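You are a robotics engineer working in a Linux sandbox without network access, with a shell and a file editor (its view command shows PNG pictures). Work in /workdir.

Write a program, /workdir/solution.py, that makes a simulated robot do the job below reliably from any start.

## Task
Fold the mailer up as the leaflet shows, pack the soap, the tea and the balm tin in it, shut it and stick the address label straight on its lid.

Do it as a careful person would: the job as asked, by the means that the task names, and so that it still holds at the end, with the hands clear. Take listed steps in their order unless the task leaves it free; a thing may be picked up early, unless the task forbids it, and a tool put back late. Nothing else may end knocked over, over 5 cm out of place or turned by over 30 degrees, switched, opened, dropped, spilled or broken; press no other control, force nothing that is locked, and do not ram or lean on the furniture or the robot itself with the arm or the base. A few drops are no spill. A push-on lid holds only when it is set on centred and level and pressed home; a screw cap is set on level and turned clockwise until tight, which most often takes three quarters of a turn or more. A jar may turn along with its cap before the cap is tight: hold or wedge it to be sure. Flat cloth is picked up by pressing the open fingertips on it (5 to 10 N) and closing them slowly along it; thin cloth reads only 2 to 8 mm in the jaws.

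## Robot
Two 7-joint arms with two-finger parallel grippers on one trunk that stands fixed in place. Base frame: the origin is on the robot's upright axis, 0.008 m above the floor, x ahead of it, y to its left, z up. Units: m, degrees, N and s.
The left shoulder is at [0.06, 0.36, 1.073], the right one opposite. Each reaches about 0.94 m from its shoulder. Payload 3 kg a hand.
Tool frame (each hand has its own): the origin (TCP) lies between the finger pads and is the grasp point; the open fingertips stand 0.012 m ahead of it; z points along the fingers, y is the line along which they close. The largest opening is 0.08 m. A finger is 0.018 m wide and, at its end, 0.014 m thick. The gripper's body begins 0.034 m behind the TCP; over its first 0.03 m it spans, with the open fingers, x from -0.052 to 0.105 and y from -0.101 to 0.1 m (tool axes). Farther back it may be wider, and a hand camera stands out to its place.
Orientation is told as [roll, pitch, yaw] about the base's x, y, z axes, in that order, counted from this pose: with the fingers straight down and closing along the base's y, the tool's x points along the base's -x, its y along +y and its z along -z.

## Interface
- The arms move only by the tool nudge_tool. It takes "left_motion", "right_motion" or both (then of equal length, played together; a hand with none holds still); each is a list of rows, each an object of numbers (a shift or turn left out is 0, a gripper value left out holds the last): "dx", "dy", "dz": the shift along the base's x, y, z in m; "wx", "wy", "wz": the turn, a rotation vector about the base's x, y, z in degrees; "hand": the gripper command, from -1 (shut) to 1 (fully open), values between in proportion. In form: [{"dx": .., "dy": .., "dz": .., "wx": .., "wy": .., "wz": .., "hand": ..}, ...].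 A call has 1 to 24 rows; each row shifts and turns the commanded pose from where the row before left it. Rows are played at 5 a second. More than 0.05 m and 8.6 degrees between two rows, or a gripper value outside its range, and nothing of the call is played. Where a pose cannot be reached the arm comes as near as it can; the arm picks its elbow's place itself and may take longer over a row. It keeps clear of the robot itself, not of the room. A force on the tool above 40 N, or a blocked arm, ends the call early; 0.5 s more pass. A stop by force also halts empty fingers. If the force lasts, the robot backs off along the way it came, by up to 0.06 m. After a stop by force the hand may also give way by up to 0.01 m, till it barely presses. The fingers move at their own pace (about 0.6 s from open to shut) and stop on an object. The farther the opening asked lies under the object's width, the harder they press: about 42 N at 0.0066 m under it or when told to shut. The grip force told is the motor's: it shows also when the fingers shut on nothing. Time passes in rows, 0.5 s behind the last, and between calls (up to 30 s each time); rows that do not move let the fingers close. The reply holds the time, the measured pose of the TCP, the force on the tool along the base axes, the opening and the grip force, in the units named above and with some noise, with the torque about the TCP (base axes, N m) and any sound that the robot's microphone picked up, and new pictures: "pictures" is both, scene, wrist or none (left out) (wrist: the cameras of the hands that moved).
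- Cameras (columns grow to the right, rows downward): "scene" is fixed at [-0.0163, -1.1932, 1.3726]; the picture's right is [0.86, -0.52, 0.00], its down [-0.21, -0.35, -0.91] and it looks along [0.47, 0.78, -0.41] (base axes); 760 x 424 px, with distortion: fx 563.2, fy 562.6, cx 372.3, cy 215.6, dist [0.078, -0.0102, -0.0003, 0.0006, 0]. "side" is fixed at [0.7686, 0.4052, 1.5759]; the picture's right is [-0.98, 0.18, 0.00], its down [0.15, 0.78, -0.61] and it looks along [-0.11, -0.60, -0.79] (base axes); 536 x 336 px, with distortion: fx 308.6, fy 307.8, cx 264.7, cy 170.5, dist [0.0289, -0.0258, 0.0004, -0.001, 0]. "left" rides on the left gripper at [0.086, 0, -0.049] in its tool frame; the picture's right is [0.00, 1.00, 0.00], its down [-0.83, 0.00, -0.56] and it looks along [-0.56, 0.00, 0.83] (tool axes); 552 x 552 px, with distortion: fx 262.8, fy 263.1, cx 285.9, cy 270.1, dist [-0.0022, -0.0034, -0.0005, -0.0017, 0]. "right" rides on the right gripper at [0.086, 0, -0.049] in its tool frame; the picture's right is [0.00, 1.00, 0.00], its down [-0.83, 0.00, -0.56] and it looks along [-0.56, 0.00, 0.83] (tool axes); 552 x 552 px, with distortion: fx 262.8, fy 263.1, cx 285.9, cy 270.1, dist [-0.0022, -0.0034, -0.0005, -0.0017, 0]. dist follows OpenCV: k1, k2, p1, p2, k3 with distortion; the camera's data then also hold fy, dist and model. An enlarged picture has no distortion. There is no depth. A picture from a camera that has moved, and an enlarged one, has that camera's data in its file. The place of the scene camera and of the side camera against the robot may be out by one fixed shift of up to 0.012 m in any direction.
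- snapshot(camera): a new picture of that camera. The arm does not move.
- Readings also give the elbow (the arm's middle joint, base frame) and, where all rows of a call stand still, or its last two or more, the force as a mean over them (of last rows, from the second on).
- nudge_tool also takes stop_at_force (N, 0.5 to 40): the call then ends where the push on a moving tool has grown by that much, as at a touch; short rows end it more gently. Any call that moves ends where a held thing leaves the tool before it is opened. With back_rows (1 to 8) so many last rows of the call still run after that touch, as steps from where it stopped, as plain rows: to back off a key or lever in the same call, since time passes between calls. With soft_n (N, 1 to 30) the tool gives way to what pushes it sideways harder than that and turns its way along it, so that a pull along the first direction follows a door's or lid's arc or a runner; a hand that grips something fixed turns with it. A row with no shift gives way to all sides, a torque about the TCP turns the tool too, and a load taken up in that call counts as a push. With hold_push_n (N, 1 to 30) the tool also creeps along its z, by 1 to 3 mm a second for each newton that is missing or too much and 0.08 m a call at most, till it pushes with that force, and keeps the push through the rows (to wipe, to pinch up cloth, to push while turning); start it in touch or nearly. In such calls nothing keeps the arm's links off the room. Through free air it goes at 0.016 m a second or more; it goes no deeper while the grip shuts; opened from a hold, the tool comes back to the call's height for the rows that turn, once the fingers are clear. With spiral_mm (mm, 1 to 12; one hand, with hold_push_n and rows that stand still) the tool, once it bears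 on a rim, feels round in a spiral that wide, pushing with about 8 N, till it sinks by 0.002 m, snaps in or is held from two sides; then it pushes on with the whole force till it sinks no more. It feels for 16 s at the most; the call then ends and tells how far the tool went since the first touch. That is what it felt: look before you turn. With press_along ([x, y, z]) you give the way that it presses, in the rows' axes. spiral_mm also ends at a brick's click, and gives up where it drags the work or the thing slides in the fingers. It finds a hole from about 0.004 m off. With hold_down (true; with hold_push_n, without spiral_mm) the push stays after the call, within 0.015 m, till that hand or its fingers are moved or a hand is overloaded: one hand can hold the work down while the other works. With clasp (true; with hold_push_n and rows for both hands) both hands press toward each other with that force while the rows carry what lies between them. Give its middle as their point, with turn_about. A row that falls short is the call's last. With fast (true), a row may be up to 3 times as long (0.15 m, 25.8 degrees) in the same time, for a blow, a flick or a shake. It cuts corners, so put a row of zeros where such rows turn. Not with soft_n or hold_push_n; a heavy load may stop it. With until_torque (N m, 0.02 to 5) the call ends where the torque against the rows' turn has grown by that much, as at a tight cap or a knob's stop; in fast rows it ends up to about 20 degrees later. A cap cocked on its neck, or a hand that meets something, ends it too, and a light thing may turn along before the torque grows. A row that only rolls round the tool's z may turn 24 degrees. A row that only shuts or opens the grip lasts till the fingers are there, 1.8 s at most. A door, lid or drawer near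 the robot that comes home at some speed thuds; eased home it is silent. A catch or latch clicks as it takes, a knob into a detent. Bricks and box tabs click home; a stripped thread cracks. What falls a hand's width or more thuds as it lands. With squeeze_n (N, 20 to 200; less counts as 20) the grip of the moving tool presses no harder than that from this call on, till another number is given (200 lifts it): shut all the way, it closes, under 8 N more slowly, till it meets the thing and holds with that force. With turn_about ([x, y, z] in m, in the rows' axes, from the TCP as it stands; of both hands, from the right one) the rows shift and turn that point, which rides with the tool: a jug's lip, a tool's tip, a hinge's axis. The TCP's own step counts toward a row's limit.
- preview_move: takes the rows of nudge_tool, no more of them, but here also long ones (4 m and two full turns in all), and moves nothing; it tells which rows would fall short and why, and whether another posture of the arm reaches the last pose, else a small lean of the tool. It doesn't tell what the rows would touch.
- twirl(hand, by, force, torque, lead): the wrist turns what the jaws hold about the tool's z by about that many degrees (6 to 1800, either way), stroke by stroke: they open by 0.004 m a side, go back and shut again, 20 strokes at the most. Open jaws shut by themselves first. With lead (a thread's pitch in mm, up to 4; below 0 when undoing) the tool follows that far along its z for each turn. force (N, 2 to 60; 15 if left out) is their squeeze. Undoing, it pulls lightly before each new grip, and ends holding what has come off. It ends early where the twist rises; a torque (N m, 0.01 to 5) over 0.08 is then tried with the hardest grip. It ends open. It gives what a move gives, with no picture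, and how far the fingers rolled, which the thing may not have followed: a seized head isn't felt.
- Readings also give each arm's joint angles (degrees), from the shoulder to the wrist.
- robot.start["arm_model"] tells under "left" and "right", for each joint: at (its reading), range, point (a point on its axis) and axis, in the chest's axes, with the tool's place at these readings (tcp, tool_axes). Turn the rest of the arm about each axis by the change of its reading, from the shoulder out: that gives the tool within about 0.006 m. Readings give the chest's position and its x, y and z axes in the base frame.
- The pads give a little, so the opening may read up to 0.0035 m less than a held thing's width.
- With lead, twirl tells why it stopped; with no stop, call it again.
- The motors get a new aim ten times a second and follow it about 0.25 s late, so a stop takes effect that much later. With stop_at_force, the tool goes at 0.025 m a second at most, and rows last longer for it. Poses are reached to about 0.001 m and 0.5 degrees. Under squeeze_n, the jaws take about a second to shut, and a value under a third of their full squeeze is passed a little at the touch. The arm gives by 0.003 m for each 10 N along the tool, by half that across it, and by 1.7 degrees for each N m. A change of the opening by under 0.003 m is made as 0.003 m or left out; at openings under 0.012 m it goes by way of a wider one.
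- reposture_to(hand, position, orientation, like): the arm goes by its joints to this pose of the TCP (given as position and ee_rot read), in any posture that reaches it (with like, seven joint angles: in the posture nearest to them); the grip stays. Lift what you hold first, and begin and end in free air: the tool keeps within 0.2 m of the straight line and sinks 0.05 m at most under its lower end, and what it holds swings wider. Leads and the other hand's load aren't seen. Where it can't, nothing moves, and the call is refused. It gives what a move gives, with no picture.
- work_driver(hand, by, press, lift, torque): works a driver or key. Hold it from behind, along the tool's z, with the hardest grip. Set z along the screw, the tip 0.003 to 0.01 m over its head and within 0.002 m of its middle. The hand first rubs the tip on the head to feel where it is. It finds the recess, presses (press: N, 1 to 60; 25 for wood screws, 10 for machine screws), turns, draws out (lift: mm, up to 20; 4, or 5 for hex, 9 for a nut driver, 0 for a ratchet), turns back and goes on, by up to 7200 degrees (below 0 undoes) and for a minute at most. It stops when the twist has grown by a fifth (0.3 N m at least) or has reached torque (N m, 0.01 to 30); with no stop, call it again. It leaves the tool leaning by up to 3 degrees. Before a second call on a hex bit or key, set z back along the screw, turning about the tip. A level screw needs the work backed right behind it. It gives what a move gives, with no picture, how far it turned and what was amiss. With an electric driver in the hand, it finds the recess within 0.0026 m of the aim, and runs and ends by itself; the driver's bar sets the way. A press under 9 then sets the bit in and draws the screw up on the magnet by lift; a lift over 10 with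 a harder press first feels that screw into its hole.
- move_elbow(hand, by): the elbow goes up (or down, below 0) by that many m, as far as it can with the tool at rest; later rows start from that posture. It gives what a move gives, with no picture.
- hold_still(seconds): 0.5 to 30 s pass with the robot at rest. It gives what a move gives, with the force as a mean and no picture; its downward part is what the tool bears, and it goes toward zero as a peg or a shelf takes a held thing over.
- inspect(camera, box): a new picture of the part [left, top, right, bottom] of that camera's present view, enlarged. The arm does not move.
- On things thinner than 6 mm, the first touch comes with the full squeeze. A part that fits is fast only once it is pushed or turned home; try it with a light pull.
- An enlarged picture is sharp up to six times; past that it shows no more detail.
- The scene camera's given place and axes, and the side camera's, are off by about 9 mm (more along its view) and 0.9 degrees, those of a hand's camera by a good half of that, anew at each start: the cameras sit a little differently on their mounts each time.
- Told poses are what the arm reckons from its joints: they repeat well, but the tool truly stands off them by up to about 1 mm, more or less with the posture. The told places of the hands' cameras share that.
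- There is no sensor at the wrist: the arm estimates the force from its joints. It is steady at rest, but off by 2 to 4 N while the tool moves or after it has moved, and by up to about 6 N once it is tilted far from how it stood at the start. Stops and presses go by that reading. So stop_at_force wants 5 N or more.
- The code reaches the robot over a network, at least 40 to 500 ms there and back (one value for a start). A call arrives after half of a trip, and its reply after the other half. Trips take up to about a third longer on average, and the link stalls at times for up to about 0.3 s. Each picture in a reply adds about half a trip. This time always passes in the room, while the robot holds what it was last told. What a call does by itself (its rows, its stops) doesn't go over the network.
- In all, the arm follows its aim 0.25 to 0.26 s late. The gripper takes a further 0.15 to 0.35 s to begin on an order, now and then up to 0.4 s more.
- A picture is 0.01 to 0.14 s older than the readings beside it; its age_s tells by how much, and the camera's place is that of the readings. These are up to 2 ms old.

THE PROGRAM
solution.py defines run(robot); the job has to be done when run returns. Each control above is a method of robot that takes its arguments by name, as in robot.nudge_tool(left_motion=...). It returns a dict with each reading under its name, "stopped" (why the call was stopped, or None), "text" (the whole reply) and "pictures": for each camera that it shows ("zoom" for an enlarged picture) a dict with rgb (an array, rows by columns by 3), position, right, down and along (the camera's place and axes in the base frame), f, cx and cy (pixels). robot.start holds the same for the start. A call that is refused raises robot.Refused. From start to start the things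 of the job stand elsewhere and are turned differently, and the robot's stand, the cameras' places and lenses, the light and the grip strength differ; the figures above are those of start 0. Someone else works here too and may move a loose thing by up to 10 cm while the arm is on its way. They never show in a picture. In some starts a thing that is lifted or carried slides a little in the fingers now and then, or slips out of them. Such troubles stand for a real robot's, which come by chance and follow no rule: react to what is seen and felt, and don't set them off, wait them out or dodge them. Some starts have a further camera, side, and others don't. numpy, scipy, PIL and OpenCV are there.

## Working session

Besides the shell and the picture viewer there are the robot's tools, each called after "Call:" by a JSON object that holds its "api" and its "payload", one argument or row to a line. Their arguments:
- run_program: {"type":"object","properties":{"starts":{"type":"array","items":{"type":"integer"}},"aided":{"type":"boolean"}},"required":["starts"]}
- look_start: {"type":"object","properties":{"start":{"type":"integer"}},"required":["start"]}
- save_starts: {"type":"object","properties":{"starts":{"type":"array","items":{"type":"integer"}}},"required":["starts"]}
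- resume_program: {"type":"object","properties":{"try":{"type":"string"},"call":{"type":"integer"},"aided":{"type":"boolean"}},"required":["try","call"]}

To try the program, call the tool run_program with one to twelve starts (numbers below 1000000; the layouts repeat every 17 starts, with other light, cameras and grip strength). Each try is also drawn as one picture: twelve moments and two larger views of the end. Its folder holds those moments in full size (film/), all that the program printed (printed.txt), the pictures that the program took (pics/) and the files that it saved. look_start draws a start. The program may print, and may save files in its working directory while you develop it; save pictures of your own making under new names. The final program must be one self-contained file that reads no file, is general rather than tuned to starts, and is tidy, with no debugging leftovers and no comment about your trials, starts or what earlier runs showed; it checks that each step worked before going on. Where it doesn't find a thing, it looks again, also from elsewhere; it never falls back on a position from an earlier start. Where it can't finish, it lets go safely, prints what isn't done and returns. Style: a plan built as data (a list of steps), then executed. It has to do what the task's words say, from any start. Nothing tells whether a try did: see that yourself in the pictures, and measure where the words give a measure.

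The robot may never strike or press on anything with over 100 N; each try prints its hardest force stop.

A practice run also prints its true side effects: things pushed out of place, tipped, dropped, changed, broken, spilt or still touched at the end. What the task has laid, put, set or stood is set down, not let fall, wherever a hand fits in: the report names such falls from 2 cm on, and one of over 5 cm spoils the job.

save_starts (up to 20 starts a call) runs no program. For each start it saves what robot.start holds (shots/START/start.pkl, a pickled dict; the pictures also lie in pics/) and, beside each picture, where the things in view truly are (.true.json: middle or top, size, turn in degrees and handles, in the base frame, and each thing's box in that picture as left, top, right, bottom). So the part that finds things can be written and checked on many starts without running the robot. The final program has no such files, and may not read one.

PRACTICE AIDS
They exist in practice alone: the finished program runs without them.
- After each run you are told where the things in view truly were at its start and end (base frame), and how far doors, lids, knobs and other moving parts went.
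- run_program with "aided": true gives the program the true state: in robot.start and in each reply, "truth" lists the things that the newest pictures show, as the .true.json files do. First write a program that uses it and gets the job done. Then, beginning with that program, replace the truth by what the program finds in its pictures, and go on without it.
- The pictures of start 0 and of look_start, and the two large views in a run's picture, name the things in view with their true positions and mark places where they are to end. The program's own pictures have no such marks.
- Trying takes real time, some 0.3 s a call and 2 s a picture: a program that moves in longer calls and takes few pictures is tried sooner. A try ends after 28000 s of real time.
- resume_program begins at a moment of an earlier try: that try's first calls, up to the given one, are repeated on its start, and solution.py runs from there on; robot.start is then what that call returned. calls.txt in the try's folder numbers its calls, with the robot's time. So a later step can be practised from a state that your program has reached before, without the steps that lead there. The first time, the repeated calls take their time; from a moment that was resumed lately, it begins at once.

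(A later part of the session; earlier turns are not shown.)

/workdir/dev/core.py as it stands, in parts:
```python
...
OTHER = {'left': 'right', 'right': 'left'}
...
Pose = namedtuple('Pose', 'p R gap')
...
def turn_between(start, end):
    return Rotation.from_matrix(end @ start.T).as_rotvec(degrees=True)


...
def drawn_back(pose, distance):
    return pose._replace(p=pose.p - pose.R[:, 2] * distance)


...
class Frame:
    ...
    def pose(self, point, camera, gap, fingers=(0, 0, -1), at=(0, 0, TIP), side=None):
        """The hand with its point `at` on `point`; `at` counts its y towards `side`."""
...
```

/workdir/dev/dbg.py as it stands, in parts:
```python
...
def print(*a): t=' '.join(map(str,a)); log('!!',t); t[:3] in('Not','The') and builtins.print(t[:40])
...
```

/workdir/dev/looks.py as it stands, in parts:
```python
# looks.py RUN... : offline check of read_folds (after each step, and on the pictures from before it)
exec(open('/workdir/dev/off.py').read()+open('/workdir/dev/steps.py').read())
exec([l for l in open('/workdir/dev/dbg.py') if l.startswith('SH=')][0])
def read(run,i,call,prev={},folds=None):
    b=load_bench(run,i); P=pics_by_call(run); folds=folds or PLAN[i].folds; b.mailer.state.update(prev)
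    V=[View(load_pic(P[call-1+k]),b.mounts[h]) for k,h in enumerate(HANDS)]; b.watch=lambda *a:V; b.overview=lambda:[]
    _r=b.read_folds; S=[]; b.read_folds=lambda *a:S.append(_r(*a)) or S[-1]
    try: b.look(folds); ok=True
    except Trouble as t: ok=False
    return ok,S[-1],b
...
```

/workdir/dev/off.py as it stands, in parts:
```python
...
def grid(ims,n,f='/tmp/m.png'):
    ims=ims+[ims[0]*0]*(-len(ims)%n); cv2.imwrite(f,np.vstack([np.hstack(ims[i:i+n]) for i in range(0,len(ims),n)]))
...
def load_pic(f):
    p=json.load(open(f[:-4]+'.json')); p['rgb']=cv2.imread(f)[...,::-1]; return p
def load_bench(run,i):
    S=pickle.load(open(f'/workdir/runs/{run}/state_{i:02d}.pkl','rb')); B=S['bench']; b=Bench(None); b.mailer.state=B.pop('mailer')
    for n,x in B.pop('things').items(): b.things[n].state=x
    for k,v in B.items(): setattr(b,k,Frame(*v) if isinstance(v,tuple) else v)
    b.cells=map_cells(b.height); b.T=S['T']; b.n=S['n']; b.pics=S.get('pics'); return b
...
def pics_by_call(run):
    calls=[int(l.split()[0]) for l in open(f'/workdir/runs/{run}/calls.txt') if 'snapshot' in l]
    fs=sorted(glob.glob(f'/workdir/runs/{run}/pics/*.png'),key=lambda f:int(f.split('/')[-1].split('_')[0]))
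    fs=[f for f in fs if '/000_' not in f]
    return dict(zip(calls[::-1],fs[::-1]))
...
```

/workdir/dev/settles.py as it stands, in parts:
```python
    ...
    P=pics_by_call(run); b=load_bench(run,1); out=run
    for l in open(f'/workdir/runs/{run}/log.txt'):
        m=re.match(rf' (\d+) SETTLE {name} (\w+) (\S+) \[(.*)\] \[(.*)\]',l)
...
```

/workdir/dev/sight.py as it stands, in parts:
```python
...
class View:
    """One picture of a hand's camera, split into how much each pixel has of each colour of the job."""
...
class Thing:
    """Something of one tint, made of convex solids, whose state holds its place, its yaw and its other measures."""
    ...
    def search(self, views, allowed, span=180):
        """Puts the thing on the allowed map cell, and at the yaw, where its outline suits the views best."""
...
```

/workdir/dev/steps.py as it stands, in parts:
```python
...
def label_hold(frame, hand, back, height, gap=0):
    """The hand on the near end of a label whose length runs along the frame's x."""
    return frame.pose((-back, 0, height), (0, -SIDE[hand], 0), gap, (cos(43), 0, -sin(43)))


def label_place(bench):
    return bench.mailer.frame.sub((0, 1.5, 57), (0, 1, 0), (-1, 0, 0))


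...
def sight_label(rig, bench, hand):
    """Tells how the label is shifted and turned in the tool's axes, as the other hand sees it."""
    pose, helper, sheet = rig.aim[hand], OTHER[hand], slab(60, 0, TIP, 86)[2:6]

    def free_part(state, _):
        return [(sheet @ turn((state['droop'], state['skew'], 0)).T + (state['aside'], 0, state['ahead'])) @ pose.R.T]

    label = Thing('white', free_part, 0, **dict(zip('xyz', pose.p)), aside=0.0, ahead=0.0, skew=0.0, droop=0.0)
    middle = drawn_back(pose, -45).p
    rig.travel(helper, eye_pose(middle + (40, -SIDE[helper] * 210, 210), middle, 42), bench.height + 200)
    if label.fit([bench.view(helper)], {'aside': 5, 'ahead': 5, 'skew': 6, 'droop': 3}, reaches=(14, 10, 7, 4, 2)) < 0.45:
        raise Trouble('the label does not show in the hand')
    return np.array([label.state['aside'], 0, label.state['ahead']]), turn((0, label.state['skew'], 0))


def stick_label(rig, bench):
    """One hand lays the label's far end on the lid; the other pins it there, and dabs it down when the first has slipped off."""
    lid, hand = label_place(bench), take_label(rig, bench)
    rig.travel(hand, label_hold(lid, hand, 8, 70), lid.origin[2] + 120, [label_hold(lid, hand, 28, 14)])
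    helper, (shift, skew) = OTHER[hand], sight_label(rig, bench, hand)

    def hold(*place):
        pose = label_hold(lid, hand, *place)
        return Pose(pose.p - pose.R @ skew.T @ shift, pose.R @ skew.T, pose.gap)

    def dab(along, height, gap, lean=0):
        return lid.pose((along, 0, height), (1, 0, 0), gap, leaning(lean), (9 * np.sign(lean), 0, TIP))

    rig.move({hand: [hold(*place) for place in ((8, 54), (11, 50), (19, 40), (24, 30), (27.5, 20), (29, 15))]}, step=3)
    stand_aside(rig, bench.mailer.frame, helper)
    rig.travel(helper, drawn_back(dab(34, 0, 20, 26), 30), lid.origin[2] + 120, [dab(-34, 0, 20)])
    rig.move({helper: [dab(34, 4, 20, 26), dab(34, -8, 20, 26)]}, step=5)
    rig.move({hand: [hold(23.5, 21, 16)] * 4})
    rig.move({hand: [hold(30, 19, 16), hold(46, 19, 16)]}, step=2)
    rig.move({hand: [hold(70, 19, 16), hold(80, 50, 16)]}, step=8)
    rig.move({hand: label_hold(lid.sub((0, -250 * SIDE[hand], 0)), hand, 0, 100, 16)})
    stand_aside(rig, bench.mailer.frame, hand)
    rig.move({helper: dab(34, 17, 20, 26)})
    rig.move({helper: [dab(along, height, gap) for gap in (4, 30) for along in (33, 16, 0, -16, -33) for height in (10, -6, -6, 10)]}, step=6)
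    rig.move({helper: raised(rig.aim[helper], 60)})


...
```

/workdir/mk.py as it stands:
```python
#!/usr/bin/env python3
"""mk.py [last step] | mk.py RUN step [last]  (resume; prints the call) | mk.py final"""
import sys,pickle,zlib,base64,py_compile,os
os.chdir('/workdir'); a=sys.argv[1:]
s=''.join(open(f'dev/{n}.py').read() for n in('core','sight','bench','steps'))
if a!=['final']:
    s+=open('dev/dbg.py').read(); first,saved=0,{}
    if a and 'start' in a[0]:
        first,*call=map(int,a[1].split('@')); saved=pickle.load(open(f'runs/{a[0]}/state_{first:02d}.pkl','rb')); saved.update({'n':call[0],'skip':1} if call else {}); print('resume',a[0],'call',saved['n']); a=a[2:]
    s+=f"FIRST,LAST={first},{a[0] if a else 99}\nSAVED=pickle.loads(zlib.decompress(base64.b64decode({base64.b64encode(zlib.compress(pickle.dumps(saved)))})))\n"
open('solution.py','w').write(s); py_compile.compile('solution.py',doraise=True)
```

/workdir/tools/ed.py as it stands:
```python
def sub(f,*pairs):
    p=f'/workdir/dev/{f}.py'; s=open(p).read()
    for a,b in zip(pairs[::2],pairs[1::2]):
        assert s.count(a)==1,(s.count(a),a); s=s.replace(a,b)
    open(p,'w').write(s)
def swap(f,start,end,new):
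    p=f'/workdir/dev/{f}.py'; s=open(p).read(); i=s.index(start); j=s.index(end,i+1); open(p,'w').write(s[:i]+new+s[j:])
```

Call:
{"api": "run_program", "payload": {
  "starts": [1700,1701,1702,1704,1705,1706,1707,1703]
}}

```text
start 1700: the program ran to its end; ended at 1047 s after 501 calls; force stops 0; side effects: none; picture: runs/110_start1700/film.png
truly, at the start (base frame, m): mailer middle [0.637, -0.127, 0.733], turned -126.0 degrees; soap middle [0.547, 0.117, 0.743], turned 62.0 degrees; mailer inside top [0.641, -0.129, 0.735], turned -126.0 degrees; tea middle [0.832, 0.137, 0.743], turned -127.0 degrees; balm tin middle [0.717, -0.559, 0.742], turned 5.0 degrees; address label middle [0.9, -0.338, 0.807], turned -98.0 degrees; mailer left front ear middle [0.645, 0.019, 0.733], turned to -0.0 degrees (shut 90.0, open 0.0); mailer front wall middle [0.572, -0.081, 0.733], turned to -0.0 degrees (shut 90.0, open 0.0); mailer right inner wall middle [0.526, -0.283, 0.733], turned to 0.0 degrees (shut 90.0, open 0.0); mailer right wall top middle [0.543, -0.259, 0.733], turned to 0.0 degrees (shut 90.0, open 0.0); mailer right outer wall middle [0.561, -0.234, 0.733], turned to -0.0 degrees (shut 90.0, open 0.0); mailer right back ear middle [0.63, -0.273, 0.733], turned to 0.0 degrees (shut 90.0, open 0.0); mailer left outer wall middle [0.714, -0.02, 0.733], turned to -0.0 degrees (shut 90.0, open 0.0); mailer right front ear middle [0.502, -0.181, 0.733], turned to -0.0 degrees (shut 90.0, open 0.0); mailer left wall top middle [0.731, 0.005, 0.733], turned to 0.0 degrees (shut 90.0, open 0.0); mailer right lid wing middle [0.702, -0.311, 0.733], turned to 0.0 degrees (shut 90.0, open 0.0)
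truly, at the end (base frame, m): mailer middle [0.57, 0.003, 0.733], turned -81.0 degrees; soap middle [0.565, 0.05, 0.746], turned 9.0 degrees; mailer inside top [0.574, 0.003, 0.735], turned -81.0 degrees; tea middle [0.579, -0.047, 0.746], turned -81.0 degrees; balm tin middle [0.568, -0.001, 0.745], turned -1.0 degrees; address label middle [0.578, 0.003, 0.788], turned -81.0 degrees; mailer left wall top middle [0.555, 0.102, 0.788], turned to 85.9 degrees (shut 90.0, open 0.0); mailer right wall top middle [0.586, -0.096, 0.788], turned to 86.3 degrees (shut 90.0, open 0.0); mailer right front ear middle [0.556, -0.101, 0.759], turned to 89.4 degrees (shut 90.0, open 0.0); mailer left outer wall middle [0.554, 0.105, 0.761], turned to 89.5 degrees (shut 90.0, open 0.0); mailer left front ear middle [0.525, 0.097, 0.759], turned to 89.4 degrees (shut 90.0, open 0.0); mailer left inner wall middle [0.555, 0.098, 0.762], turned to 93.4 degrees (shut 90.0, open 0.0); mailer left lid wing middle [0.557, 0.092, 0.766], turned to 94.4 degrees (shut 90.0, open 0.0); mailer right outer wall middle [0.586, -0.1, 0.761], turned to 89.5 degrees (shut 90.0, open 0.0); mailer right lid wing middle [0.585, -0.087, 0.766], turned to 94.0 degrees (shut 90.0, open 0.0); mailer right inner wall middle [0.585, -0.093, 0.762], turned to 92.9 degrees (shut 90.0, open 0.0)
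truly, parts that move: mailer left front ear turns from 90 (shut) to 0 (open) degrees: -0 at the start, -0.8 to 164.9 on the way, 89.4 at the end; mailer front wall turns from 90 (shut) to 0 (open) degrees: -0 at the start, -0 to 90 on the way, 89.3 at the end; mailer right inner wall turns from 90 (shut) to 0 (open) degrees: 0 at the start, 0 to 107.1 on the way, 92.9 at the end; mailer right wall top turns from 90 (shut) to 0 (open) degrees: 0 at the start, -0.3 to 99.4 on the way, 86.3 at the end; mailer right outer wall turns from 90 (shut) to 0 (open) degrees: -0 at the start, -4 to 90.4 on the way, 89.5 at the end; mailer right back ear turns from 90 (shut) to 0 (open) degrees: 0 at the start, -9 to 154.4 on the way, 89.5 at the end; mailer left outer wall turns from 90 (shut) to 0 (open) degrees: -0 at the start, -2.2 to 90.4 on the way, 89.5 at the end; mailer right front ear turns from 90 (shut) to 0 (open) degrees: -0 at the start, -0.8 to 172 on the way, 89.4 at the end
The mailer is folded, packed, shut and labelled.

start 1701: the program ran to its end; ended at 1123 s after 500 calls; force stops 0; side effects: none; picture: runs/110_start1701/film.png
truly, at the start (base frame, m): mailer middle [0.606, -0.031, 0.736], turned -91.0 degrees; soap middle [0.709, 0.263, 0.746], turned -150.0 degrees; mailer inside top [0.61, -0.031, 0.738], turned -91.0 degrees; tea middle [0.624, 0.271, 0.746], turned -8.0 degrees; balm tin middle [0.58, -0.352, 0.745], turned -156.0 degrees; address label middle [0.864, -0.393, 0.81], turned -107.0 degrees; mailer left inner wall middle [0.608, 0.161, 0.736], turned to 0.0 degrees (shut 90.0, open 0.0); mailer left front ear middle [0.529, 0.093, 0.736], turned to -0.0 degrees (shut 90.0, open 0.0); mailer left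 wall top middle [0.608, 0.131, 0.736], turned to 0.0 degrees (shut 90.0, open 0.0); mailer left outer wall middle [0.608, 0.1, 0.736], turned to -0.0 degrees (shut 90.0, open 0.0); mailer left back ear middle [0.686, 0.091, 0.736], turned to 0.0 degrees (shut 90.0, open 0.0); mailer front wall middle [0.526, -0.03, 0.736], turned to -0.0 degrees (shut 90.0, open 0.0); mailer right inner wall middle [0.604, -0.223, 0.736], turned to 0.0 degrees (shut 90.0, open 0.0); mailer right wall top middle [0.604, -0.193, 0.736], turned to 0.0 degrees (shut 90.0, open 0.0); mailer right front ear middle [0.526, -0.153, 0.736], turned to -0.0 degrees (shut 90.0, open 0.0); mailer left lid wing middle [0.767, 0.079, 0.736], turned to 0.0 degrees (shut 90.0, open 0.0)
truly, at the end (base frame, m): mailer middle [0.578, -0.008, 0.736], turned -99.0 degrees; soap middle [0.584, 0.041, 0.749], turned 172.0 degrees; mailer inside top [0.582, -0.009, 0.738], turned -99.0 degrees; tea middle [0.569, -0.06, 0.749], turned 82.0 degrees; balm tin middle [0.575, -0.01, 0.748], turned 160.0 degrees; address label middle [0.581, -0.006, 0.791], turned -102.0 degrees; mailer right wall top middle [0.563, -0.107, 0.791], turned to 86.8 degrees (shut 90.0, open 0.0); mailer left wall top middle [0.593, 0.091, 0.792], turned to 83.1 degrees (shut 90.0, open 0.0); mailer right front ear middle [0.533, -0.103, 0.762], turned to 89.4 degrees (shut 90.0, open 0.0); mailer right outer wall middle [0.562, -0.111, 0.764], turned to 89.5 degrees (shut 90.0, open 0.0); mailer left front ear middle [0.563, 0.095, 0.762], turned to 89.5 degrees (shut 90.0, open 0.0); mailer right inner wall middle [0.563, -0.104, 0.764], turned to 92.4 degrees (shut 90.0, open 0.0); mailer right lid wing middle [0.565, -0.097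, 0.769], turned to 95.5 degrees (shut 90.0, open 0.0); mailer right back ear middle [0.591, -0.112, 0.762], turned to 89.5 degrees (shut 90.0, open 0.0); mailer left outer wall middle [0.593, 0.094, 0.764], turned to 89.5 degrees (shut 90.0, open 0.0); mailer left inner wall middle [0.592, 0.087, 0.765], turned to 96.1 degrees (shut 90.0, open 0.0)
truly, parts that move: mailer left inner wall turns from 90 (shut) to 0 (open) degrees: 0 at the start, -0.3 to 106.5 on the way, 96.1 at the end; mailer left front ear turns from 90 (shut) to 0 (open) degrees: -0 at the start, -1 to 169.7 on the way, 89.5 at the end; mailer left wall top turns from 90 (shut) to 0 (open) degrees: 0 at the start, -0.6 to 99.4 on the way, 83.1 at the end; mailer left outer wall turns from 90 (shut) to 0 (open) degrees: -0 at the start, -2.9 to 90.4 on the way, 89.5 at the end; mailer left back ear turns from 90 (shut) to 0 (open) degrees: 0 at the start, -7.6 to 147.3 on the way, 89.5 at the end; mailer front wall turns from 90 (shut) to 0 (open) degrees: -0 at the start, -0 to 89.6 on the way, 89.3 at the end; mailer right inner wall turns from 90 (shut) to 0 (open) degrees: 0 at the start, -0.6 to 108.8 on the way, 92.4 at the end; mailer right wall top turns from 90 (shut) to 0 (open) degrees: 0 at the start, -1.1 to 99.5 on the way, 86.8 at the end
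Could not pack the soap: the soap is not in the hand.
After trying to pack the soap, the soap does not show in the box.
The mailer is folded, packed, shut and labelled.

start 1702: the program ran to its end; ended at 1157 s after 496 calls; force stops 0; side effects: none; picture: runs/110_start1702/film.png
truly, at the start (base frame, m): mailer middle [0.414, 0.06, 0.747], turned -94.0 degrees; soap middle [0.577, 0.354, 0.757], turned -23.0 degrees; mailer inside top [0.418, 0.06, 0.749], turned -94.0 degrees; tea middle [0.57, 0.253, 0.757], turned -89.0 degrees; balm tin middle [0.618, -0.204, 0.756], turned 29.0 degrees; address label middle [0.512, -0.326, 0.821], turned -103.0 degrees; mailer left inner wall middle [0.428, 0.252, 0.747], turned to 0.0 degrees (shut 90.0, open 0.0); mailer left wall top middle [0.426, 0.221, 0.747], turned to 0.0 degrees (shut 90.0, open 0.0); mailer left outer wall middle [0.424, 0.191, 0.747], turned to -0.0 degrees (shut 90.0, open 0.0); mailer left back ear middle [0.501, 0.176, 0.747], turned to 0.0 degrees (shut 90.0, open 0.0); mailer right lid wing middle [0.564, -0.064, 0.747], turned to 0.0 degrees (shut 90.0, open 0.0); mailer right back ear middle [0.483, -0.068, 0.747], turned to 0.0 degrees (shut 90.0, open 0.0); mailer left front ear middle [0.345, 0.189, 0.747], turned to -0.0 degrees (shut 90.0, open 0.0); label feeder middle [0.551, -0.335, 0.783], turned -103.0 degrees; mailer left lid wing middle [0.581, 0.159, 0.747], turned to 0.0 degrees (shut 90.0, open 0.0); mailer right inner wall middle [0.399, -0.131, 0.747], turned to 0.0 degrees (shut 90.0, open 0.0)
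truly, at the end (base frame, m): mailer middle [0.57, 0.113, 0.747], turned -90.0 degrees; soap middle [0.571, 0.161, 0.76], turned 0.0 degrees; mailer inside top [0.574, 0.113, 0.749], turned -90.0 degrees; tea middle [0.571, 0.06, 0.76], turned -90.0 degrees; balm tin middle [0.568, 0.108, 0.759], turned 91.0 degrees; address label middle [0.573, 0.114, 0.803], turned -88.0 degrees; mailer right wall top middle [0.571, 0.013, 0.803], turned to 85.6 degrees (shut 90.0, open 0.0); mailer left wall top middle [0.57, 0.213, 0.803], turned to 82.4 degrees (shut 90.0, open 0.0); mailer right front ear middle [0.541, 0.013, 0.774], turned to 89.4 degrees (shut 90.0, open 0.0); mailer left front ear middle [0.54, 0.213, 0.774], turned to 89.5 degrees (shut 90.0, open 0.0); mailer right outer wall middle [0.571, 0.009, 0.775], turned to 89.5 degrees (shut 90.0, open 0.0); mailer left outer wall middle [0.57, 0.216, 0.775], turned to 89.5 degrees (shut 90.0, open 0.0); mailer right inner wall middle [0.571, 0.017, 0.776], turned to 93.7 degrees (shut 90.0, open 0.0); mailer right lid wing middle [0.572, 0.023, 0.78], turned to 95.6 degrees (shut 90.0, open 0.0); mailer left inner wall middle [0.57, 0.209, 0.776], turned to 96.8 degrees (shut 90.0, open 0.0); mailer left lid wing middle [0.571, 0.203, 0.78], turned to 95.8 degrees (shut 90.0, open 0.0)
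truly, parts that move: mailer left inner wall turns from 90 (shut) to 0 (open) degrees: 0 at the start, -0.2 to 105.7 on the way, 96.8 at the end; mailer left wall top turns from 90 (shut) to 0 (open) degrees: 0 at the start, -0.5 to 99.5 on the way, 82.4 at the end; mailer left outer wall turns from 90 (shut) to 0 (open) degrees: -0 at the start, -2.7 to 90.4 on the way, 89.5 at the end; mailer left back ear turns from 90 (shut) to 0 (open) degrees: 0 at the start, -10 to 146.9 on the way, 89.5 at the end; mailer right lid wing turns from 90 (shut) to 0 (open) degrees: 0 at the start, -1.4 to 172 on the way, 95.6 at the end; mailer right back ear turns from 90 (shut) to 0 (open) degrees: 0 at the start, -10 to 154.8 on the way, 89.5 at the end; mailer left front ear turns from 90 (shut) to 0 (open) degrees: -0 at the start, -1 to 170.2 on the way, 89.5 at the end; mailer left lid wing turns from 90 (shut) to 0 (open) degrees: 0 at the start, -1.4 to 172 on the way, 95.8 at the end
Could not stick the label on: the right arm cannot reach.
The right hand does not come clear: the right arm cannot reach.
The mailer is folded, packed, shut and labelled.

start 1704: the program ran to its end; ended at 987 s after 506 calls; force stops 0; side effects: none; picture: runs/110_start1704/film.png
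truly, at the start (base frame, m): mailer middle [0.642, -0.071, 0.746], turned -21.0 degrees; soap middle [0.519, 0.134, 0.756], turned 52.0 degrees; mailer inside top [0.644, -0.068, 0.748], turned -21.0 degrees; tea middle [0.48, 0.281, 0.756], turned -155.0 degrees; balm tin middle [0.658, -0.254, 0.755], turned 151.0 degrees; address label middle [0.832, -0.342, 0.82], turned -119.0 degrees; mailer left lid wing middle [0.595, 0.117, 0.746], turned to 0.0 degrees (shut 90.0, open 0.0); mailer left back ear middle [0.556, 0.046, 0.746], turned to 0.0 degrees (shut 90.0, open 0.0); mailer left front ear middle [0.499, -0.1, 0.746], turned to -0.0 degrees (shut 90.0, open 0.0); mailer front wall middle [0.613, -0.146, 0.746], turned to -0.0 degrees (shut 90.0, open 0.0); mailer left inner wall middle [0.463, -0.002, 0.746], turned to 0.0 degrees (shut 90.0, open 0.0); mailer left wall top middle [0.491, -0.013, 0.746], turned to 0.0 degrees (shut 90.0, open 0.0); mailer left outer wall middle [0.52, -0.024, 0.746], turned to -0.0 degrees (shut 90.0, open 0.0); mailer lid middle [0.699, 0.076, 0.746], turned to -0.0 degrees (shut 90.0, open 0.0); mailer tuck flap middle [0.726, 0.146, 0.746], turned to -0.0 degrees (shut 90.0, open 0.0); mailer back wall middle [0.671, 0.003, 0.746], turned to -0.0 degrees (shut 90.0, open 0.0)
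truly, at the end (base frame, m): mailer middle [0.561, 0.006, 0.746], turned -83.0 degrees; soap middle [0.555, 0.054, 0.759], turned 7.0 degrees; mailer inside top [0.565, 0.006, 0.748], turned -83.0 degrees; tea middle [0.568, -0.046, 0.759], turned -83.0 degrees; balm tin middle [0.557, 0.001, 0.758], turned 133.0 degrees; address label middle [0.563, 0.007, 0.801], turned -83.0 degrees; mailer left wall top middle [0.548, 0.105, 0.802], turned to 83.8 degrees (shut 90.0, open 0.0); mailer right wall top middle [0.573, -0.094, 0.801], turned to 86.1 degrees (shut 90.0, open 0.0); mailer right front ear middle [0.544, -0.097, 0.773], turned to 89.4 degrees (shut 90.0, open 0.0); mailer left front ear middle [0.518, 0.101, 0.773], turned to 89.4 degrees (shut 90.0, open 0.0); mailer left outer wall middle [0.547, 0.109, 0.774], turned to 89.5 degrees (shut 90.0, open 0.0); mailer left inner wall middle [0.548, 0.101, 0.775], turned to 95.4 degrees (shut 90.0, open 0.0); mailer left lid wing middle [0.55, 0.096, 0.779], turned to 93.9 degrees (shut 90.0, open 0.0); mailer right outer wall middle [0.574, -0.097, 0.774], turned to 89.5 degrees (shut 90.0, open 0.0); mailer right lid wing middle [0.573, -0.084, 0.779], turned to 93.9 degrees (shut 90.0, open 0.0); mailer right inner wall middle [0.573, -0.09, 0.775], turned to 93.2 degrees (shut 90.0, open 0.0)
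truly, parts that move: mailer left lid wing turns from 90 (shut) to 0 (open) degrees: 0 at the start, -1.5 to 172 on the way, 93.9 at the end; mailer left back ear turns from 90 (shut) to 0 (open) degrees: 0 at the start, -8.8 to 151.6 on the way, 89.5 at the end; mailer left front ear turns from 90 (shut) to 0 (open) degrees: -0 at the start, -0.9 to 169.8 on the way, 89.4 at the end; mailer front wall turns from 90 (shut) to 0 (open) degrees: -0 at the start, -0 to 89.9 on the way, 89.3 at the end; mailer left inner wall turns from 90 (shut) to 0 (open) degrees: 0 at the start, -0.1 to 106.6 on the way, 95.4 at the end; mailer left wall top turns from 90 (shut) to 0 (open) degrees: 0 at the start, -0.4 to 99.5 on the way, 83.8 at the end; mailer left outer wall turns from 90 (shut) to 0 (open) degrees: -0 at the start, -2.2 to 90.4 on the way, 89.5 at the end; mailer lid turns from 90 (shut) to 0 (open) degrees: -0 at the start, -39.5 to 91.5 on the way, 91.5 at the end
Could not move the soap out of the way: the soap is not in the hand.
The mailer is folded, packed, shut and labelled.

start 1705: the program ran to its end; ended at 1027 s after 524 calls; force stops 0; side effects: none; picture: runs/110_start1705/film.png
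truly, at the start (base frame, m): mailer middle [0.576, -0.229, 0.741], turned 83.0 degrees; soap middle [0.496, 0.232, 0.75], turned 160.0 degrees; mailer inside top [0.572, -0.229, 0.742], turned 83.0 degrees; tea middle [0.497, 0.066, 0.75], turned 123.0 degrees; balm tin middle [0.419, -0.465, 0.75], turned 24.0 degrees; address label middle [0.738, -0.513, 0.814], turned -99.0 degrees; mailer left wall top middle [0.556, -0.39, 0.741], turned to 0.0 degrees (shut 90.0, open 0.0); mailer left inner wall middle [0.552, -0.42, 0.741], turned to 0.0 degrees (shut 90.0, open 0.0); mailer left back ear middle [0.483, -0.342, 0.741], turned to 0.0 degrees (shut 90.0, open 0.0); mailer left outer wall middle [0.56, -0.36, 0.741], turned to -0.0 degrees (shut 90.0, open 0.0); mailer right inner wall middle [0.599, -0.039, 0.741], turned to 0.0 degrees (shut 90.0, open 0.0); mailer right back ear middle [0.513, -0.098, 0.741], turned to 0.0 degrees (shut 90.0, open 0.0); mailer right lid wing middle [0.431, -0.099, 0.741], turned to 0.0 degrees (shut 90.0, open 0.0); mailer right wall top middle [0.595, -0.069, 0.741], turned to 0.0 degrees (shut 90.0, open 0.0); mailer left lid wing middle [0.404, -0.321, 0.741], turned to 0.0 degrees (shut 90.0, open 0.0); mailer left front ear middle [0.639, -0.361, 0.741], turned to -0.0 degrees (shut 90.0, open 0.0)
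truly, at the end (base frame, m): mailer middle [0.568, -0.004, 0.741], turned -94.0 degrees; mailer inside top [0.572, -0.004, 0.742], turned -94.0 degrees; tea middle [0.561, -0.057, 0.753], turned 85.0 degrees; balm tin middle [0.565, -0.008, 0.753], turned -14.0 degrees; address label middle [0.571, -0.003, 0.795], turned -96.0 degrees; mailer right wall top middle [0.56, -0.104, 0.796], turned to 87.5 degrees (shut 90.0, open 0.0); mailer left wall top middle [0.576, 0.096, 0.796], turned to 86.7 degrees (shut 90.0, open 0.0); mailer left front ear middle [0.546, 0.098, 0.767], turned to 89.4 degrees (shut 90.0, open 0.0); mailer right outer wall middle [0.56, -0.107, 0.768], turned to 89.5 degrees (shut 90.0, open 0.0); mailer right inner wall middle [0.561, -0.1, 0.769], turned to 91.7 degrees (shut 90.0, open 0.0); mailer right lid wing middle [0.562, -0.094, 0.773], turned to 95.0 degrees (shut 90.0, open 0.0); mailer left outer wall middle [0.576, 0.099, 0.768], turned to 89.5 degrees (shut 90.0, open 0.0); mailer left lid wing middle [0.576, 0.086, 0.773], turned to 94.0 degrees (shut 90.0, open 0.0); mailer left inner wall middle [0.576, 0.092, 0.769], turned to 92.6 degrees (shut 90.0, open 0.0); mailer right back ear middle [0.589, -0.106, 0.766], turned to 89.5 degrees (shut 90.0, open 0.0); mailer left back ear middle [0.605, 0.094, 0.766], turned to 89.5 degrees (shut 90.0, open 0.0)
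truly, parts that move: mailer left wall top turns from 90 (shut) to 0 (open) degrees: 0 at the start, -0.3 to 99.5 on the way, 86.7 at the end; mailer left inner wall turns from 90 (shut) to 0 (open) degrees: 0 at the start, -0.1 to 107.2 on the way, 92.6 at the end; mailer left back ear turns from 90 (shut) to 0 (open) degrees: 0 at the start, -10.5 to 148.8 on the way, 89.5 at the end; mailer left outer wall turns from 90 (shut) to 0 (open) degrees: -0 at the start, -2.2 to 90.4 on the way, 89.5 at the end; mailer right inner wall turns from 90 (shut) to 0 (open) degrees: 0 at the start, -0.6 to 107 on the way, 91.7 at the end; mailer right back ear turns from 90 (shut) to 0 (open) degrees: 0 at the start, -10.5 to 149.4 on the way, 89.5 at the end; mailer right lid wing turns from 90 (shut) to 0 (open) degrees: 0 at the start, -1.5 to 172 on the way, 95 at the end; mailer right wall top turns from 90 (shut) to 0 (open) degrees: 0 at the start, -1.1 to 99.3 on the way, 87.5 at the end
Could not move the balm tin out of the way: the balm tin is not in the hand.
The mailer is folded, packed, shut and labelled.

start 1706: the program ran to its end; ended at 1149 s after 474 calls; force stops 0; side effects: none; picture: runs/110_start1706/film.png
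truly, at the start (base frame, m): mailer middle [0.525, -0.009, 0.741], turned -77.0 degrees; soap middle [0.759, 0.18, 0.751], turned 14.0 degrees; mailer inside top [0.529, -0.008, 0.743], turned -77.0 degrees; tea middle [0.713, 0.336, 0.751], turned 36.0 degrees; balm tin middle [0.721, -0.476, 0.75], turned -101.0 degrees; address label middle [0.842, -0.363, 0.815], turned -98.0 degrees; mailer left inner wall middle [0.48, 0.178, 0.741], turned to 0.0 degrees (shut 90.0, open 0.0); mailer left back ear middle [0.573, 0.129, 0.741], turned to 0.0 degrees (shut 90.0, open 0.0); mailer left wall top middle [0.487, 0.149, 0.741], turned to 0.0 degrees (shut 90.0, open 0.0); mailer left outer wall middle [0.494, 0.119, 0.741], turned to -0.0 degrees (shut 90.0, open 0.0); mailer left lid wing middle [0.654, 0.137, 0.741], turned to 0.0 degrees (shut 90.0, open 0.0); mailer left front ear middle [0.42, 0.093, 0.741], turned to -0.0 degrees (shut 90.0, open 0.0); mailer right inner wall middle [0.569, -0.195, 0.741], turned to 0.0 degrees (shut 90.0, open 0.0); mailer right wall top middle [0.562, -0.166, 0.741], turned to 0.0 degrees (shut 90.0, open 0.0); mailer right front ear middle [0.477, -0.146, 0.741], turned to -0.0 degrees (shut 90.0, open 0.0); mailer back wall middle [0.603, 0.01, 0.741], turned to -0.0 degrees (shut 90.0, open 0.0)
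truly, at the end (base frame, m): mailer middle [0.57, 0.0, 0.741], turned -84.0 degrees; soap middle [0.566, 0.048, 0.754], turned 7.0 degrees; mailer inside top [0.574, 0.001, 0.743], turned -84.0 degrees; tea middle [0.575, -0.052, 0.754], turned 97.0 degrees; balm tin middle [0.567, -0.003, 0.753], turned -110.0 degrees; address label middle [0.572, 0.002, 0.796], turned -85.0 degrees; mailer left wall top middle [0.558, 0.1, 0.797], turned to 82.5 degrees (shut 90.0, open 0.0); mailer right wall top middle [0.581, -0.099, 0.797], turned to 85.0 degrees (shut 90.0, open 0.0); mailer right front ear middle [0.551, -0.102, 0.768], turned to 89.4 degrees (shut 90.0, open 0.0); mailer left front ear middle [0.529, 0.097, 0.768], turned to 89.5 degrees (shut 90.0, open 0.0); mailer left outer wall middle [0.558, 0.103, 0.769], turned to 89.5 degrees (shut 90.0, open 0.0); mailer left inner wall middle [0.559, 0.096, 0.77], turned to 96.7 degrees (shut 90.0, open 0.0); mailer left lid wing middle [0.56, 0.09, 0.774], turned to 96.7 degrees (shut 90.0, open 0.0); mailer right outer wall middle [0.581, -0.102, 0.769], turned to 89.5 degrees (shut 90.0, open 0.0); mailer right inner wall middle [0.58, -0.095, 0.77], turned to 94.2 degrees (shut 90.0, open 0.0); mailer right lid wing middle [0.58, -0.089, 0.774], turned to 96.1 degrees (shut 90.0, open 0.0)
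truly, parts that move: mailer left inner wall turns from 90 (shut) to 0 (open) degrees: 0 at the start, 0 to 105.3 on the way, 96.7 at the end; mailer left back ear turns from 90 (shut) to 0 (open) degrees: 0 at the start, -9.7 to 153.7 on the way, 89.5 at the end; mailer left wall top turns from 90 (shut) to 0 (open) degrees: 0 at the start, -0.2 to 99.3 on the way, 82.5 at the end; mailer left outer wall turns from 90 (shut) to 0 (open) degrees: -0 at the start, -2.2 to 90.4 on the way, 89.5 at the end; mailer left lid wing turns from 90 (shut) to 0 (open) degrees: 0 at the start, -1.4 to 172 on the way, 96.7 at the end; mailer left front ear turns from 90 (shut) to 0 (open) degrees: -0 at the start, -0.9 to 171.2 on the way, 89.5 at the end; mailer right inner wall turns from 90 (shut) to 0 (open) degrees: 0 at the start, -0.5 to 108.7 on the way, 94.2 at the end; mailer right wall top turns from 90 (shut) to 0 (open) degrees: 0 at the start, -0.9 to 99.4 on the way, 85 at the end
The mailer is folded, packed, shut and labelled.

start 1707: the program ran to its end; ended at 1035 s after 476 calls; force stops 0; side effects: none; picture: runs/110_start1707/film.png
truly, at the start (base frame, m): mailer middle [0.73, -0.053, 0.742], turned 115.0 degrees; soap middle [0.497, 0.368, 0.751], turned -31.0 degrees; mailer inside top [0.726, -0.054, 0.743], turned 115.0 degrees; tea middle [0.704, 0.217, 0.751], turned -63.0 degrees; balm tin middle [0.493, -0.37, 0.751], turned 41.0 degrees; address label middle [0.669, -0.365, 0.816], turned -61.0 degrees; label feeder middle [0.705, -0.345, 0.778], turned -61.0 degrees; mailer left lid wing middle [0.634, -0.222, 0.742], turned to 0.0 degrees (shut 90.0, open 0.0); mailer left back ear middle [0.711, -0.197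, 0.742], turned to 0.0 degrees (shut 90.0, open 0.0); mailer tuck flap middle [0.519, -0.152, 0.742], turned to -0.0 degrees (shut 90.0, open 0.0); mailer lid middle [0.587, -0.12, 0.742], turned to -0.0 degrees (shut 90.0, open 0.0); mailer left inner wall middle [0.812, -0.227, 0.742], turned to 0.0 degrees (shut 90.0, open 0.0); mailer left wall top middle [0.799, -0.199, 0.742], turned to 0.0 degrees (shut 90.0, open 0.0); mailer right inner wall middle [0.648, 0.121, 0.742], turned to 0.0 degrees (shut 90.0, open 0.0); mailer left outer wall middle [0.786, -0.171, 0.742], turned to -0.0 degrees (shut 90.0, open 0.0); mailer right back ear middle [0.607, 0.025, 0.742], turned to 0.0 degrees (shut 90.0, open 0.0)
truly, at the end (base frame, m): mailer middle [0.546, 0.011, 0.742], turned -89.0 degrees; soap middle [0.545, 0.059, 0.754], turned 1.0 degrees; mailer inside top [0.55, 0.011, 0.743], turned -89.0 degrees; tea middle [0.545, -0.041, 0.754], turned -89.0 degrees; balm tin middle [0.542, 0.007, 0.754], turned 28.0 degrees; address label middle [0.548, 0.012, 0.797], turned -90.0 degrees; mailer left wall top middle [0.544, 0.111, 0.798], turned to 81.8 degrees (shut 90.0, open 0.0); mailer right wall top middle [0.548, -0.089, 0.797], turned to 87.2 degrees (shut 90.0, open 0.0); mailer right front ear middle [0.518, -0.09, 0.768], turned to 89.4 degrees (shut 90.0, open 0.0); mailer left front ear middle [0.514, 0.11, 0.768], turned to 89.5 degrees (shut 90.0, open 0.0); mailer left outer wall middle [0.544, 0.114, 0.77], turned to 89.5 degrees (shut 90.0, open 0.0); mailer right outer wall middle [0.548, -0.093, 0.77], turned to 89.5 degrees (shut 90.0, open 0.0); mailer left inner wall middle [0.544, 0.107, 0.771], turned to 97.4 degrees (shut 90.0, open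 0.0); mailer left lid wing middle [0.545, 0.101, 0.775], turned to 95.0 degrees (shut 90.0, open 0.0); mailer right inner wall middle [0.548, -0.085, 0.77], turned to 92.0 degrees (shut 90.0, open 0.0); mailer right lid wing middle [0.549, -0.079, 0.775], turned to 95.1 degrees (shut 90.0, open 0.0)
truly, parts that move: mailer left lid wing turns from 90 (shut) to 0 (open) degrees: 0 at the start, -1.4 to 172 on the way, 95 at the end; mailer left back ear turns from 90 (shut) to 0 (open) degrees: 0 at the start, -10.9 to 148.9 on the way, 89.5 at the end; mailer tuck flap turns from 90 (shut) to 0 (open) degrees: -0 at the start, -0 to 111.5 on the way, 88 at the end; mailer lid turns from 90 (shut) to 0 (open) degrees: -0 at the start, -39.3 to 91.5 on the way, 91.5 at the end; mailer left inner wall turns from 90 (shut) to 0 (open) degrees: 0 at the start, -0.3 to 108.5 on the way, 97.4 at the end; mailer left wall top turns from 90 (shut) to 0 (open) degrees: 0 at the start, -0.6 to 99.3 on the way, 81.8 at the end; mailer right inner wall turns from 90 (shut) to 0 (open) degrees: 0 at the start, -0.2 to 101.2 on the way, 92 at the end; mailer left outer wall turns from 90 (shut) to 0 (open) degrees: -0 at the start, -3 to 90.4 on the way, 89.5 at the end
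The mailer is folded, packed, shut and labelled.

start 1703: the program ran to its end; ended at 1133 s after 517 calls; force stops 0; side effects: none; picture: runs/110_start1703/film.png
truly, at the start (base frame, m): mailer middle [0.441, -0.097, 0.738], turned -113.0 degrees; soap middle [0.481, 0.225, 0.748], turned 98.0 degrees; mailer inside top [0.445, -0.099, 0.74], turned -113.0 degrees; tea middle [0.47, 0.327, 0.748], turned -155.0 degrees; balm tin middle [0.47, -0.493, 0.747], turned 102.0 degrees; address label middle [0.653, -0.361, 0.812], turned -67.0 degrees; leaflet middle [0.816, 0.218, 0.869], turned -75.0 degrees; mailer left inner wall middle [0.517, 0.079, 0.738], turned to 0.0 degrees (shut 90.0, open 0.0); mailer left wall top middle [0.505, 0.052, 0.738], turned to 0.0 degrees (shut 90.0, open 0.0); mailer left back ear middle [0.562, -0.015, 0.738], turned to 0.0 degrees (shut 90.0, open 0.0); label feeder middle [0.69, -0.345, 0.774], turned -67.0 degrees; mailer left outer wall middle [0.493, 0.023, 0.738], turned to -0.0 degrees (shut 90.0, open 0.0); mailer left lid wing middle [0.632, -0.057, 0.738], turned to 0.0 degrees (shut 90.0, open 0.0); mailer right lid wing middle [0.543, -0.263, 0.738], turned to 0.0 degrees (shut 90.0, open 0.0); mailer right back ear middle [0.465, -0.241, 0.738], turned to 0.0 degrees (shut 90.0, open 0.0); mailer left front ear middle [0.417, 0.047, 0.738], turned to -0.0 degrees (shut 90.0, open 0.0)
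truly, at the end (base frame, m): mailer middle [0.552, 0.061, 0.738], turned -80.0 degrees; soap middle [0.541, 0.109, 0.751], turned -170.0 degrees; mailer inside top [0.555, 0.062, 0.74], turned -80.0 degrees; tea middle [0.558, 0.009, 0.751], turned -80.0 degrees; balm tin middle [0.549, 0.056, 0.75], turned 94.0 degrees; address label middle [0.555, 0.064, 0.793], turned -80.0 degrees; mailer left wall top middle [0.535, 0.16, 0.794], turned to 82.7 degrees (shut 90.0, open 0.0); mailer right wall top middle [0.568, -0.038, 0.794], turned to 84.8 degrees (shut 90.0, open 0.0); mailer right front ear middle [0.539, -0.042, 0.765], turned to 89.4 degrees (shut 90.0, open 0.0); mailer left outer wall middle [0.534, 0.163, 0.766], turned to 89.5 degrees (shut 90.0, open 0.0); mailer left front ear middle [0.505, 0.155, 0.765], turned to 89.5 degrees (shut 90.0, open 0.0); mailer left inner wall middle [0.535, 0.156, 0.767], turned to 96.5 degrees (shut 90.0, open 0.0); mailer left lid wing middle [0.537, 0.15, 0.771], turned to 96.2 degrees (shut 90.0, open 0.0); mailer right outer wall middle [0.569, -0.041, 0.766], turned to 89.5 degrees (shut 90.0, open 0.0); mailer right lid wing middle [0.567, -0.027, 0.771], turned to 95.2 degrees (shut 90.0, open 0.0); mailer right inner wall middle [0.568, -0.034, 0.767], turned to 94.4 degrees (shut 90.0, open 0.0)
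truly, parts that move: mailer left inner wall turns from 90 (shut) to 0 (open) degrees: 0 at the start, -0.5 to 105.6 on the way, 96.5 at the end; mailer left wall top turns from 90 (shut) to 0 (open) degrees: 0 at the start, -0.8 to 98.5 on the way, 82.7 at the end; mailer left back ear turns from 90 (shut) to 0 (open) degrees: 0 at the start, -9.6 to 146.1 on the way, 89.5 at the end; mailer left outer wall turns from 90 (shut) to 0 (open) degrees: -0 at the start, -3.1 to 90.3 on the way, 89.5 at the end; mailer left lid wing turns from 90 (shut) to 0 (open) degrees: 0 at the start, -1.4 to 172 on the way, 96.2 at the end; mailer right lid wing turns from 90 (shut) to 0 (open) degrees: 0 at the start, -1.4 to 172 on the way, 95.2 at the end; mailer right back ear turns from 90 (shut) to 0 (open) degrees: 0 at the start, -9.6 to 155.1 on the way, 89.5 at the end; mailer left front ear turns from 90 (shut) to 0 (open) degrees: -0 at the start, -1 to 171.5 on the way, 89.5 at the end
Could not pack the balm tin: the balm tin is not in the hand.
After trying to pack the balm tin, the balm tin does not show in the box.
The mailer is folded, packed, shut and labelled.
```

```bash
cd /workdir && cp solution.py dev/final_v1.py; cat > /tmp/t.py <<'E'
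exec(open('/workdir/dev/off.py').read())
ims=[]
P=pics_by_call('110_start1705'); ks=sorted(P); print(ks[-22:])
for k in (ks[-16],ks[-10]): ims.append(cv2.resize(cv2.imread(P[k])[150:390,160:400],(300,300)))
for r in ('1700','1701'):
    P=pics_by_call('110_start'+r); ks=sorted(P)
    for k in ks[-3:]: ims.append(cv2.resize(cv2.imread(P[k])[170:410,160:400],(300,300)))
grid(ims,4,'/tmp/a.png')
E
python /tmp/t.py; tail -62 runs/110_start1702/calls.txt | awk '{printf "%s:%s:%s ",$1,$2,substr($4,1,3)}'
```

```text
[336, 338, 349, 350, 352, 364, 365, 367, 379, 380, 409, 410, 440, 441, 468, 469, 488, 489, 492, 500, 523, 524]
435:995.5:nud 436:997.3:nud 437:1000.0:nud 438:1003.1:nud 439:1008.2:nud 440:1011.5:nud 441:1011.9:sna 442:1012.6:sna 443:1016.6:nud 444:1018.1:rep 445:1019.8:rep 446:1024.2:nud 447:1026.0:rep 448:1030.7:nud 449:1033.2:nud 450:1035.2:nud 451:1037.1:nud 452:1038.7:nud 453:1040.3:nud 454:1041.9:nud 455:1043.3:nud 456:1044.7:nud 457:1049.1:nud 458:1051.1:nud 459:1056.7:nud 460:1058.5:rep 461:1060.1:rep 462:1064.5:nud 463:1064.9:sna 464:1065.6:sna 465:1072.0:nud 466:1077.8:nud 467:1079.4:nud 468:1079.8:sna 469:1085.0:nud 470:1086.9:nud 471:1088.7:nud 472:1094.0:nud 473:1095.7:rep 474:1097.2:rep 475:1101.8:nud 476:1107.5:nud 477:1109.5:nud 478:1109.9:sna 479:1115.7:nud 480:1120.1:nud 481:1121.8:rep 482:1123.3:rep 483:1125.0:rep 484:1126.6:rep 485:1132.4:nud 486:1133.7:nud 487:1135.4:nud 488:1137.9:nud 489:1139.8:nud 490:1141.0:nud 491:1143.0:nud 492:1145.8:rep 493:1150.7:rep 494:1155.3:nud 495:1155.7:sna 496:1156.4:sna 
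```

View /tmp/a.png

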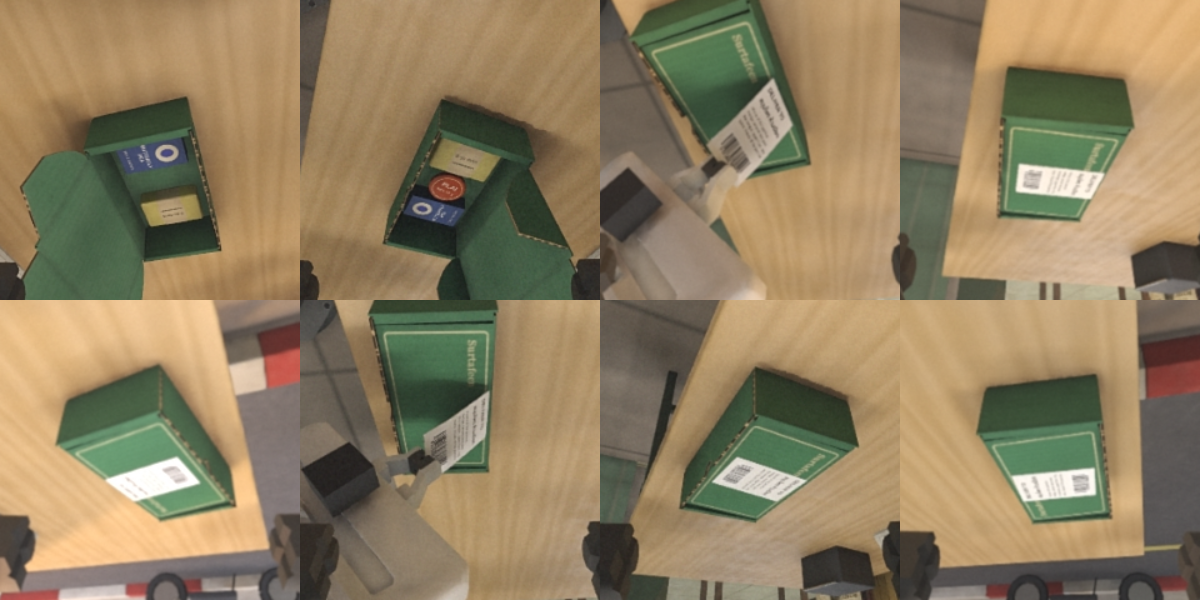

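```bash
cd /workdir && grep -H ' LABEL' runs/09[0-3]*/log.txt | cut -c1-80; cat > dev/held.py <<'E'
exec(open('/workdir/dev/off.py').read()); exec(open('/workdir/dev/steps.py').read())
class R:
    def travel(s,*a): pass
for run in sys.argv[1:]:
    b=load_bench(run,23); P=pics_by_call(run); n=int(sorted(glob.glob(f'/workdir/runs/{run}/held_*'))[-1][-7:-4]); f=P[n]; helper='left' if 'left' in f else 'right'; hand=OTHER[helper]
    r=R(); r.aim={hand:label_hold(label_place(b).sub((3*(run<'107'),0,0)),hand,8,70)}; b.view=lambda h:View(load_pic(f),b.mounts[h])
    f0=Thing.fit; S=[]
    def fit(s,*a,**k): x=f0(s,*a,**k); S.append((round(x,2),round(s.state['droop'],1))); return x
    Thing.fit=fit; shift,skew=sight_label(r,b,hand); Thing.fit=f0
    L=[l for l in open(f'/workdir/runs/{run}/log.txt') if 'LABEL' in l]
    print(run,hand,*S[-1],'centre',shift+skew@(0,0,44),'skew %.1f'%turn_between(np.eye(3),skew)[1],'| was',re.search(r"'skew': (\S+)",L[-2])[1],'true',L[-2].split('}')[1].strip(),L[-1].strip())
E
R="106_start25 106_start26 106_start27 108_start20 108_start29 108_start30 109_start28 109_start31 109_start32 109_start33"; python - <<'E'
exec(open('/workdir/tools/ed.py').read())
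sub('steps',"skew=0.0, droop=0.0)","skew=0.0, droop=4.0 * np.sign(pose.R[2, 1]))","'droop': 3}","'droop': 0.5}")
E
python dev/held.py $R
```

```text
runs/090_start24/log.txt: LABEL 0.96 [-4.6  0.1  0. ] -0.3
runs/092_start19/log.txt: LABEL 0.99 [-1.9  0.1  0.2] 0.0
runs/092_start22/log.txt: LABEL 1.0 [2.9 1.4 0.8] 0.0
runs/093_start23/log.txt: LABEL 0.98 [0.5 1.6 0.3] -0.7
106_start25 right 0.74 -4.0 centre [ 1.5  0.  43.4] skew -0.4 | was -1.7, true [-0.4  2.9 43.1] LABEL 0.98 [3.7 0.5 0.3] -0.7
106_start26 right 0.61 -4.0 centre [ 4.4  0.  43.8] skew 0.1 | was -0.7, true [ 0.4  2.4 42.5] LABEL 0.9 [3.5 1.4 0.9] -1.3
106_start27 right 0.62 -4.0 centre [ 4.2  0.  41.8] skew 0.4 | was -1.5, true [ 0.6  3.3 41.2] LABEL 0.95 [3.6 1.4 1. ] -0.8
108_start20 right 0.57 -4.0 centre [ 3.5  0.  41.1] skew 0.1 | was -0.6, true [ 1.1  4.2 40.8] LABEL 0.98 [1.6 0.1 1. ] -0.4
108_start29 right 0.67 -4.0 centre [ 3.7  0.  46.5] skew -0.4 | was -1.4, true [ 0.1  2.6 45.1] LABEL 1.0 [1.1 1.5 1.1] -0.6
108_start30 right 0.63 -4.0 centre [ 1.4  0.  42.4] skew -0.2 | was -1.5, true [-1.1  3.7 41.4] LABEL 1.0 [1.  1.3 1.1] -0.4
109_start28 right 0.76 -3.9 centre [ 3.8  0.  49.4] skew 0.4 | was -1.7, true [ 0.3  2.8 48.4] LABEL 0.93 [1.9 1.1 0.7] -1.0
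109_start31 right 0.68 -3.9 centre [ 3.9  0.  48.7] skew -0.0 | was -1.4, true [ 0.   3.1 47.6] LABEL 0.96 [2.2 1.1 0.5] -0.7
109_start32 right 0.76 -3.9 centre [ 4.9  0.  49. ] skew 0.6 | was -1.3, true [ 0.8  2.6 48.5] LABEL 0.98 [ 2.5 -0.   0.6] -0.8
109_start33 right 0.54 -4.0 centre [ 2.4  0.  43.3] skew -0.6 | was -2.7, true [-0.7  3.  42.4] LABEL 0.99 [2.  1.1 0.8] -1.2
```

```bash
cd /workdir && python - <<'E'
exec(open('/workdir/tools/ed.py').read())
sub('steps','''Tells how the label is shifted and turned in the tool's axes, as the other hand sees it.''','''Tells how far the label has slid out of the fingers and how it is turned in them, as the other hand sees it.''',
"return np.array([label.state['aside'], 0, label.state['ahead']]), turn","return label.state['ahead'], turn",
"helper, (shift, skew) =","helper, (ahead, skew) =",
"return Pose(pose.p - pose.R @ skew.T @ shift, pose.R @ skew.T, pose.gap)","return drawn_back(pose._replace(R=pose.R @ skew.T), ahead)",
"sub((0, 1.5, 57), (0, 1, 0)","sub((0, 0.5, 57), (0, 1, 0)")
E
./mk.py
```

```text
(no output)
```

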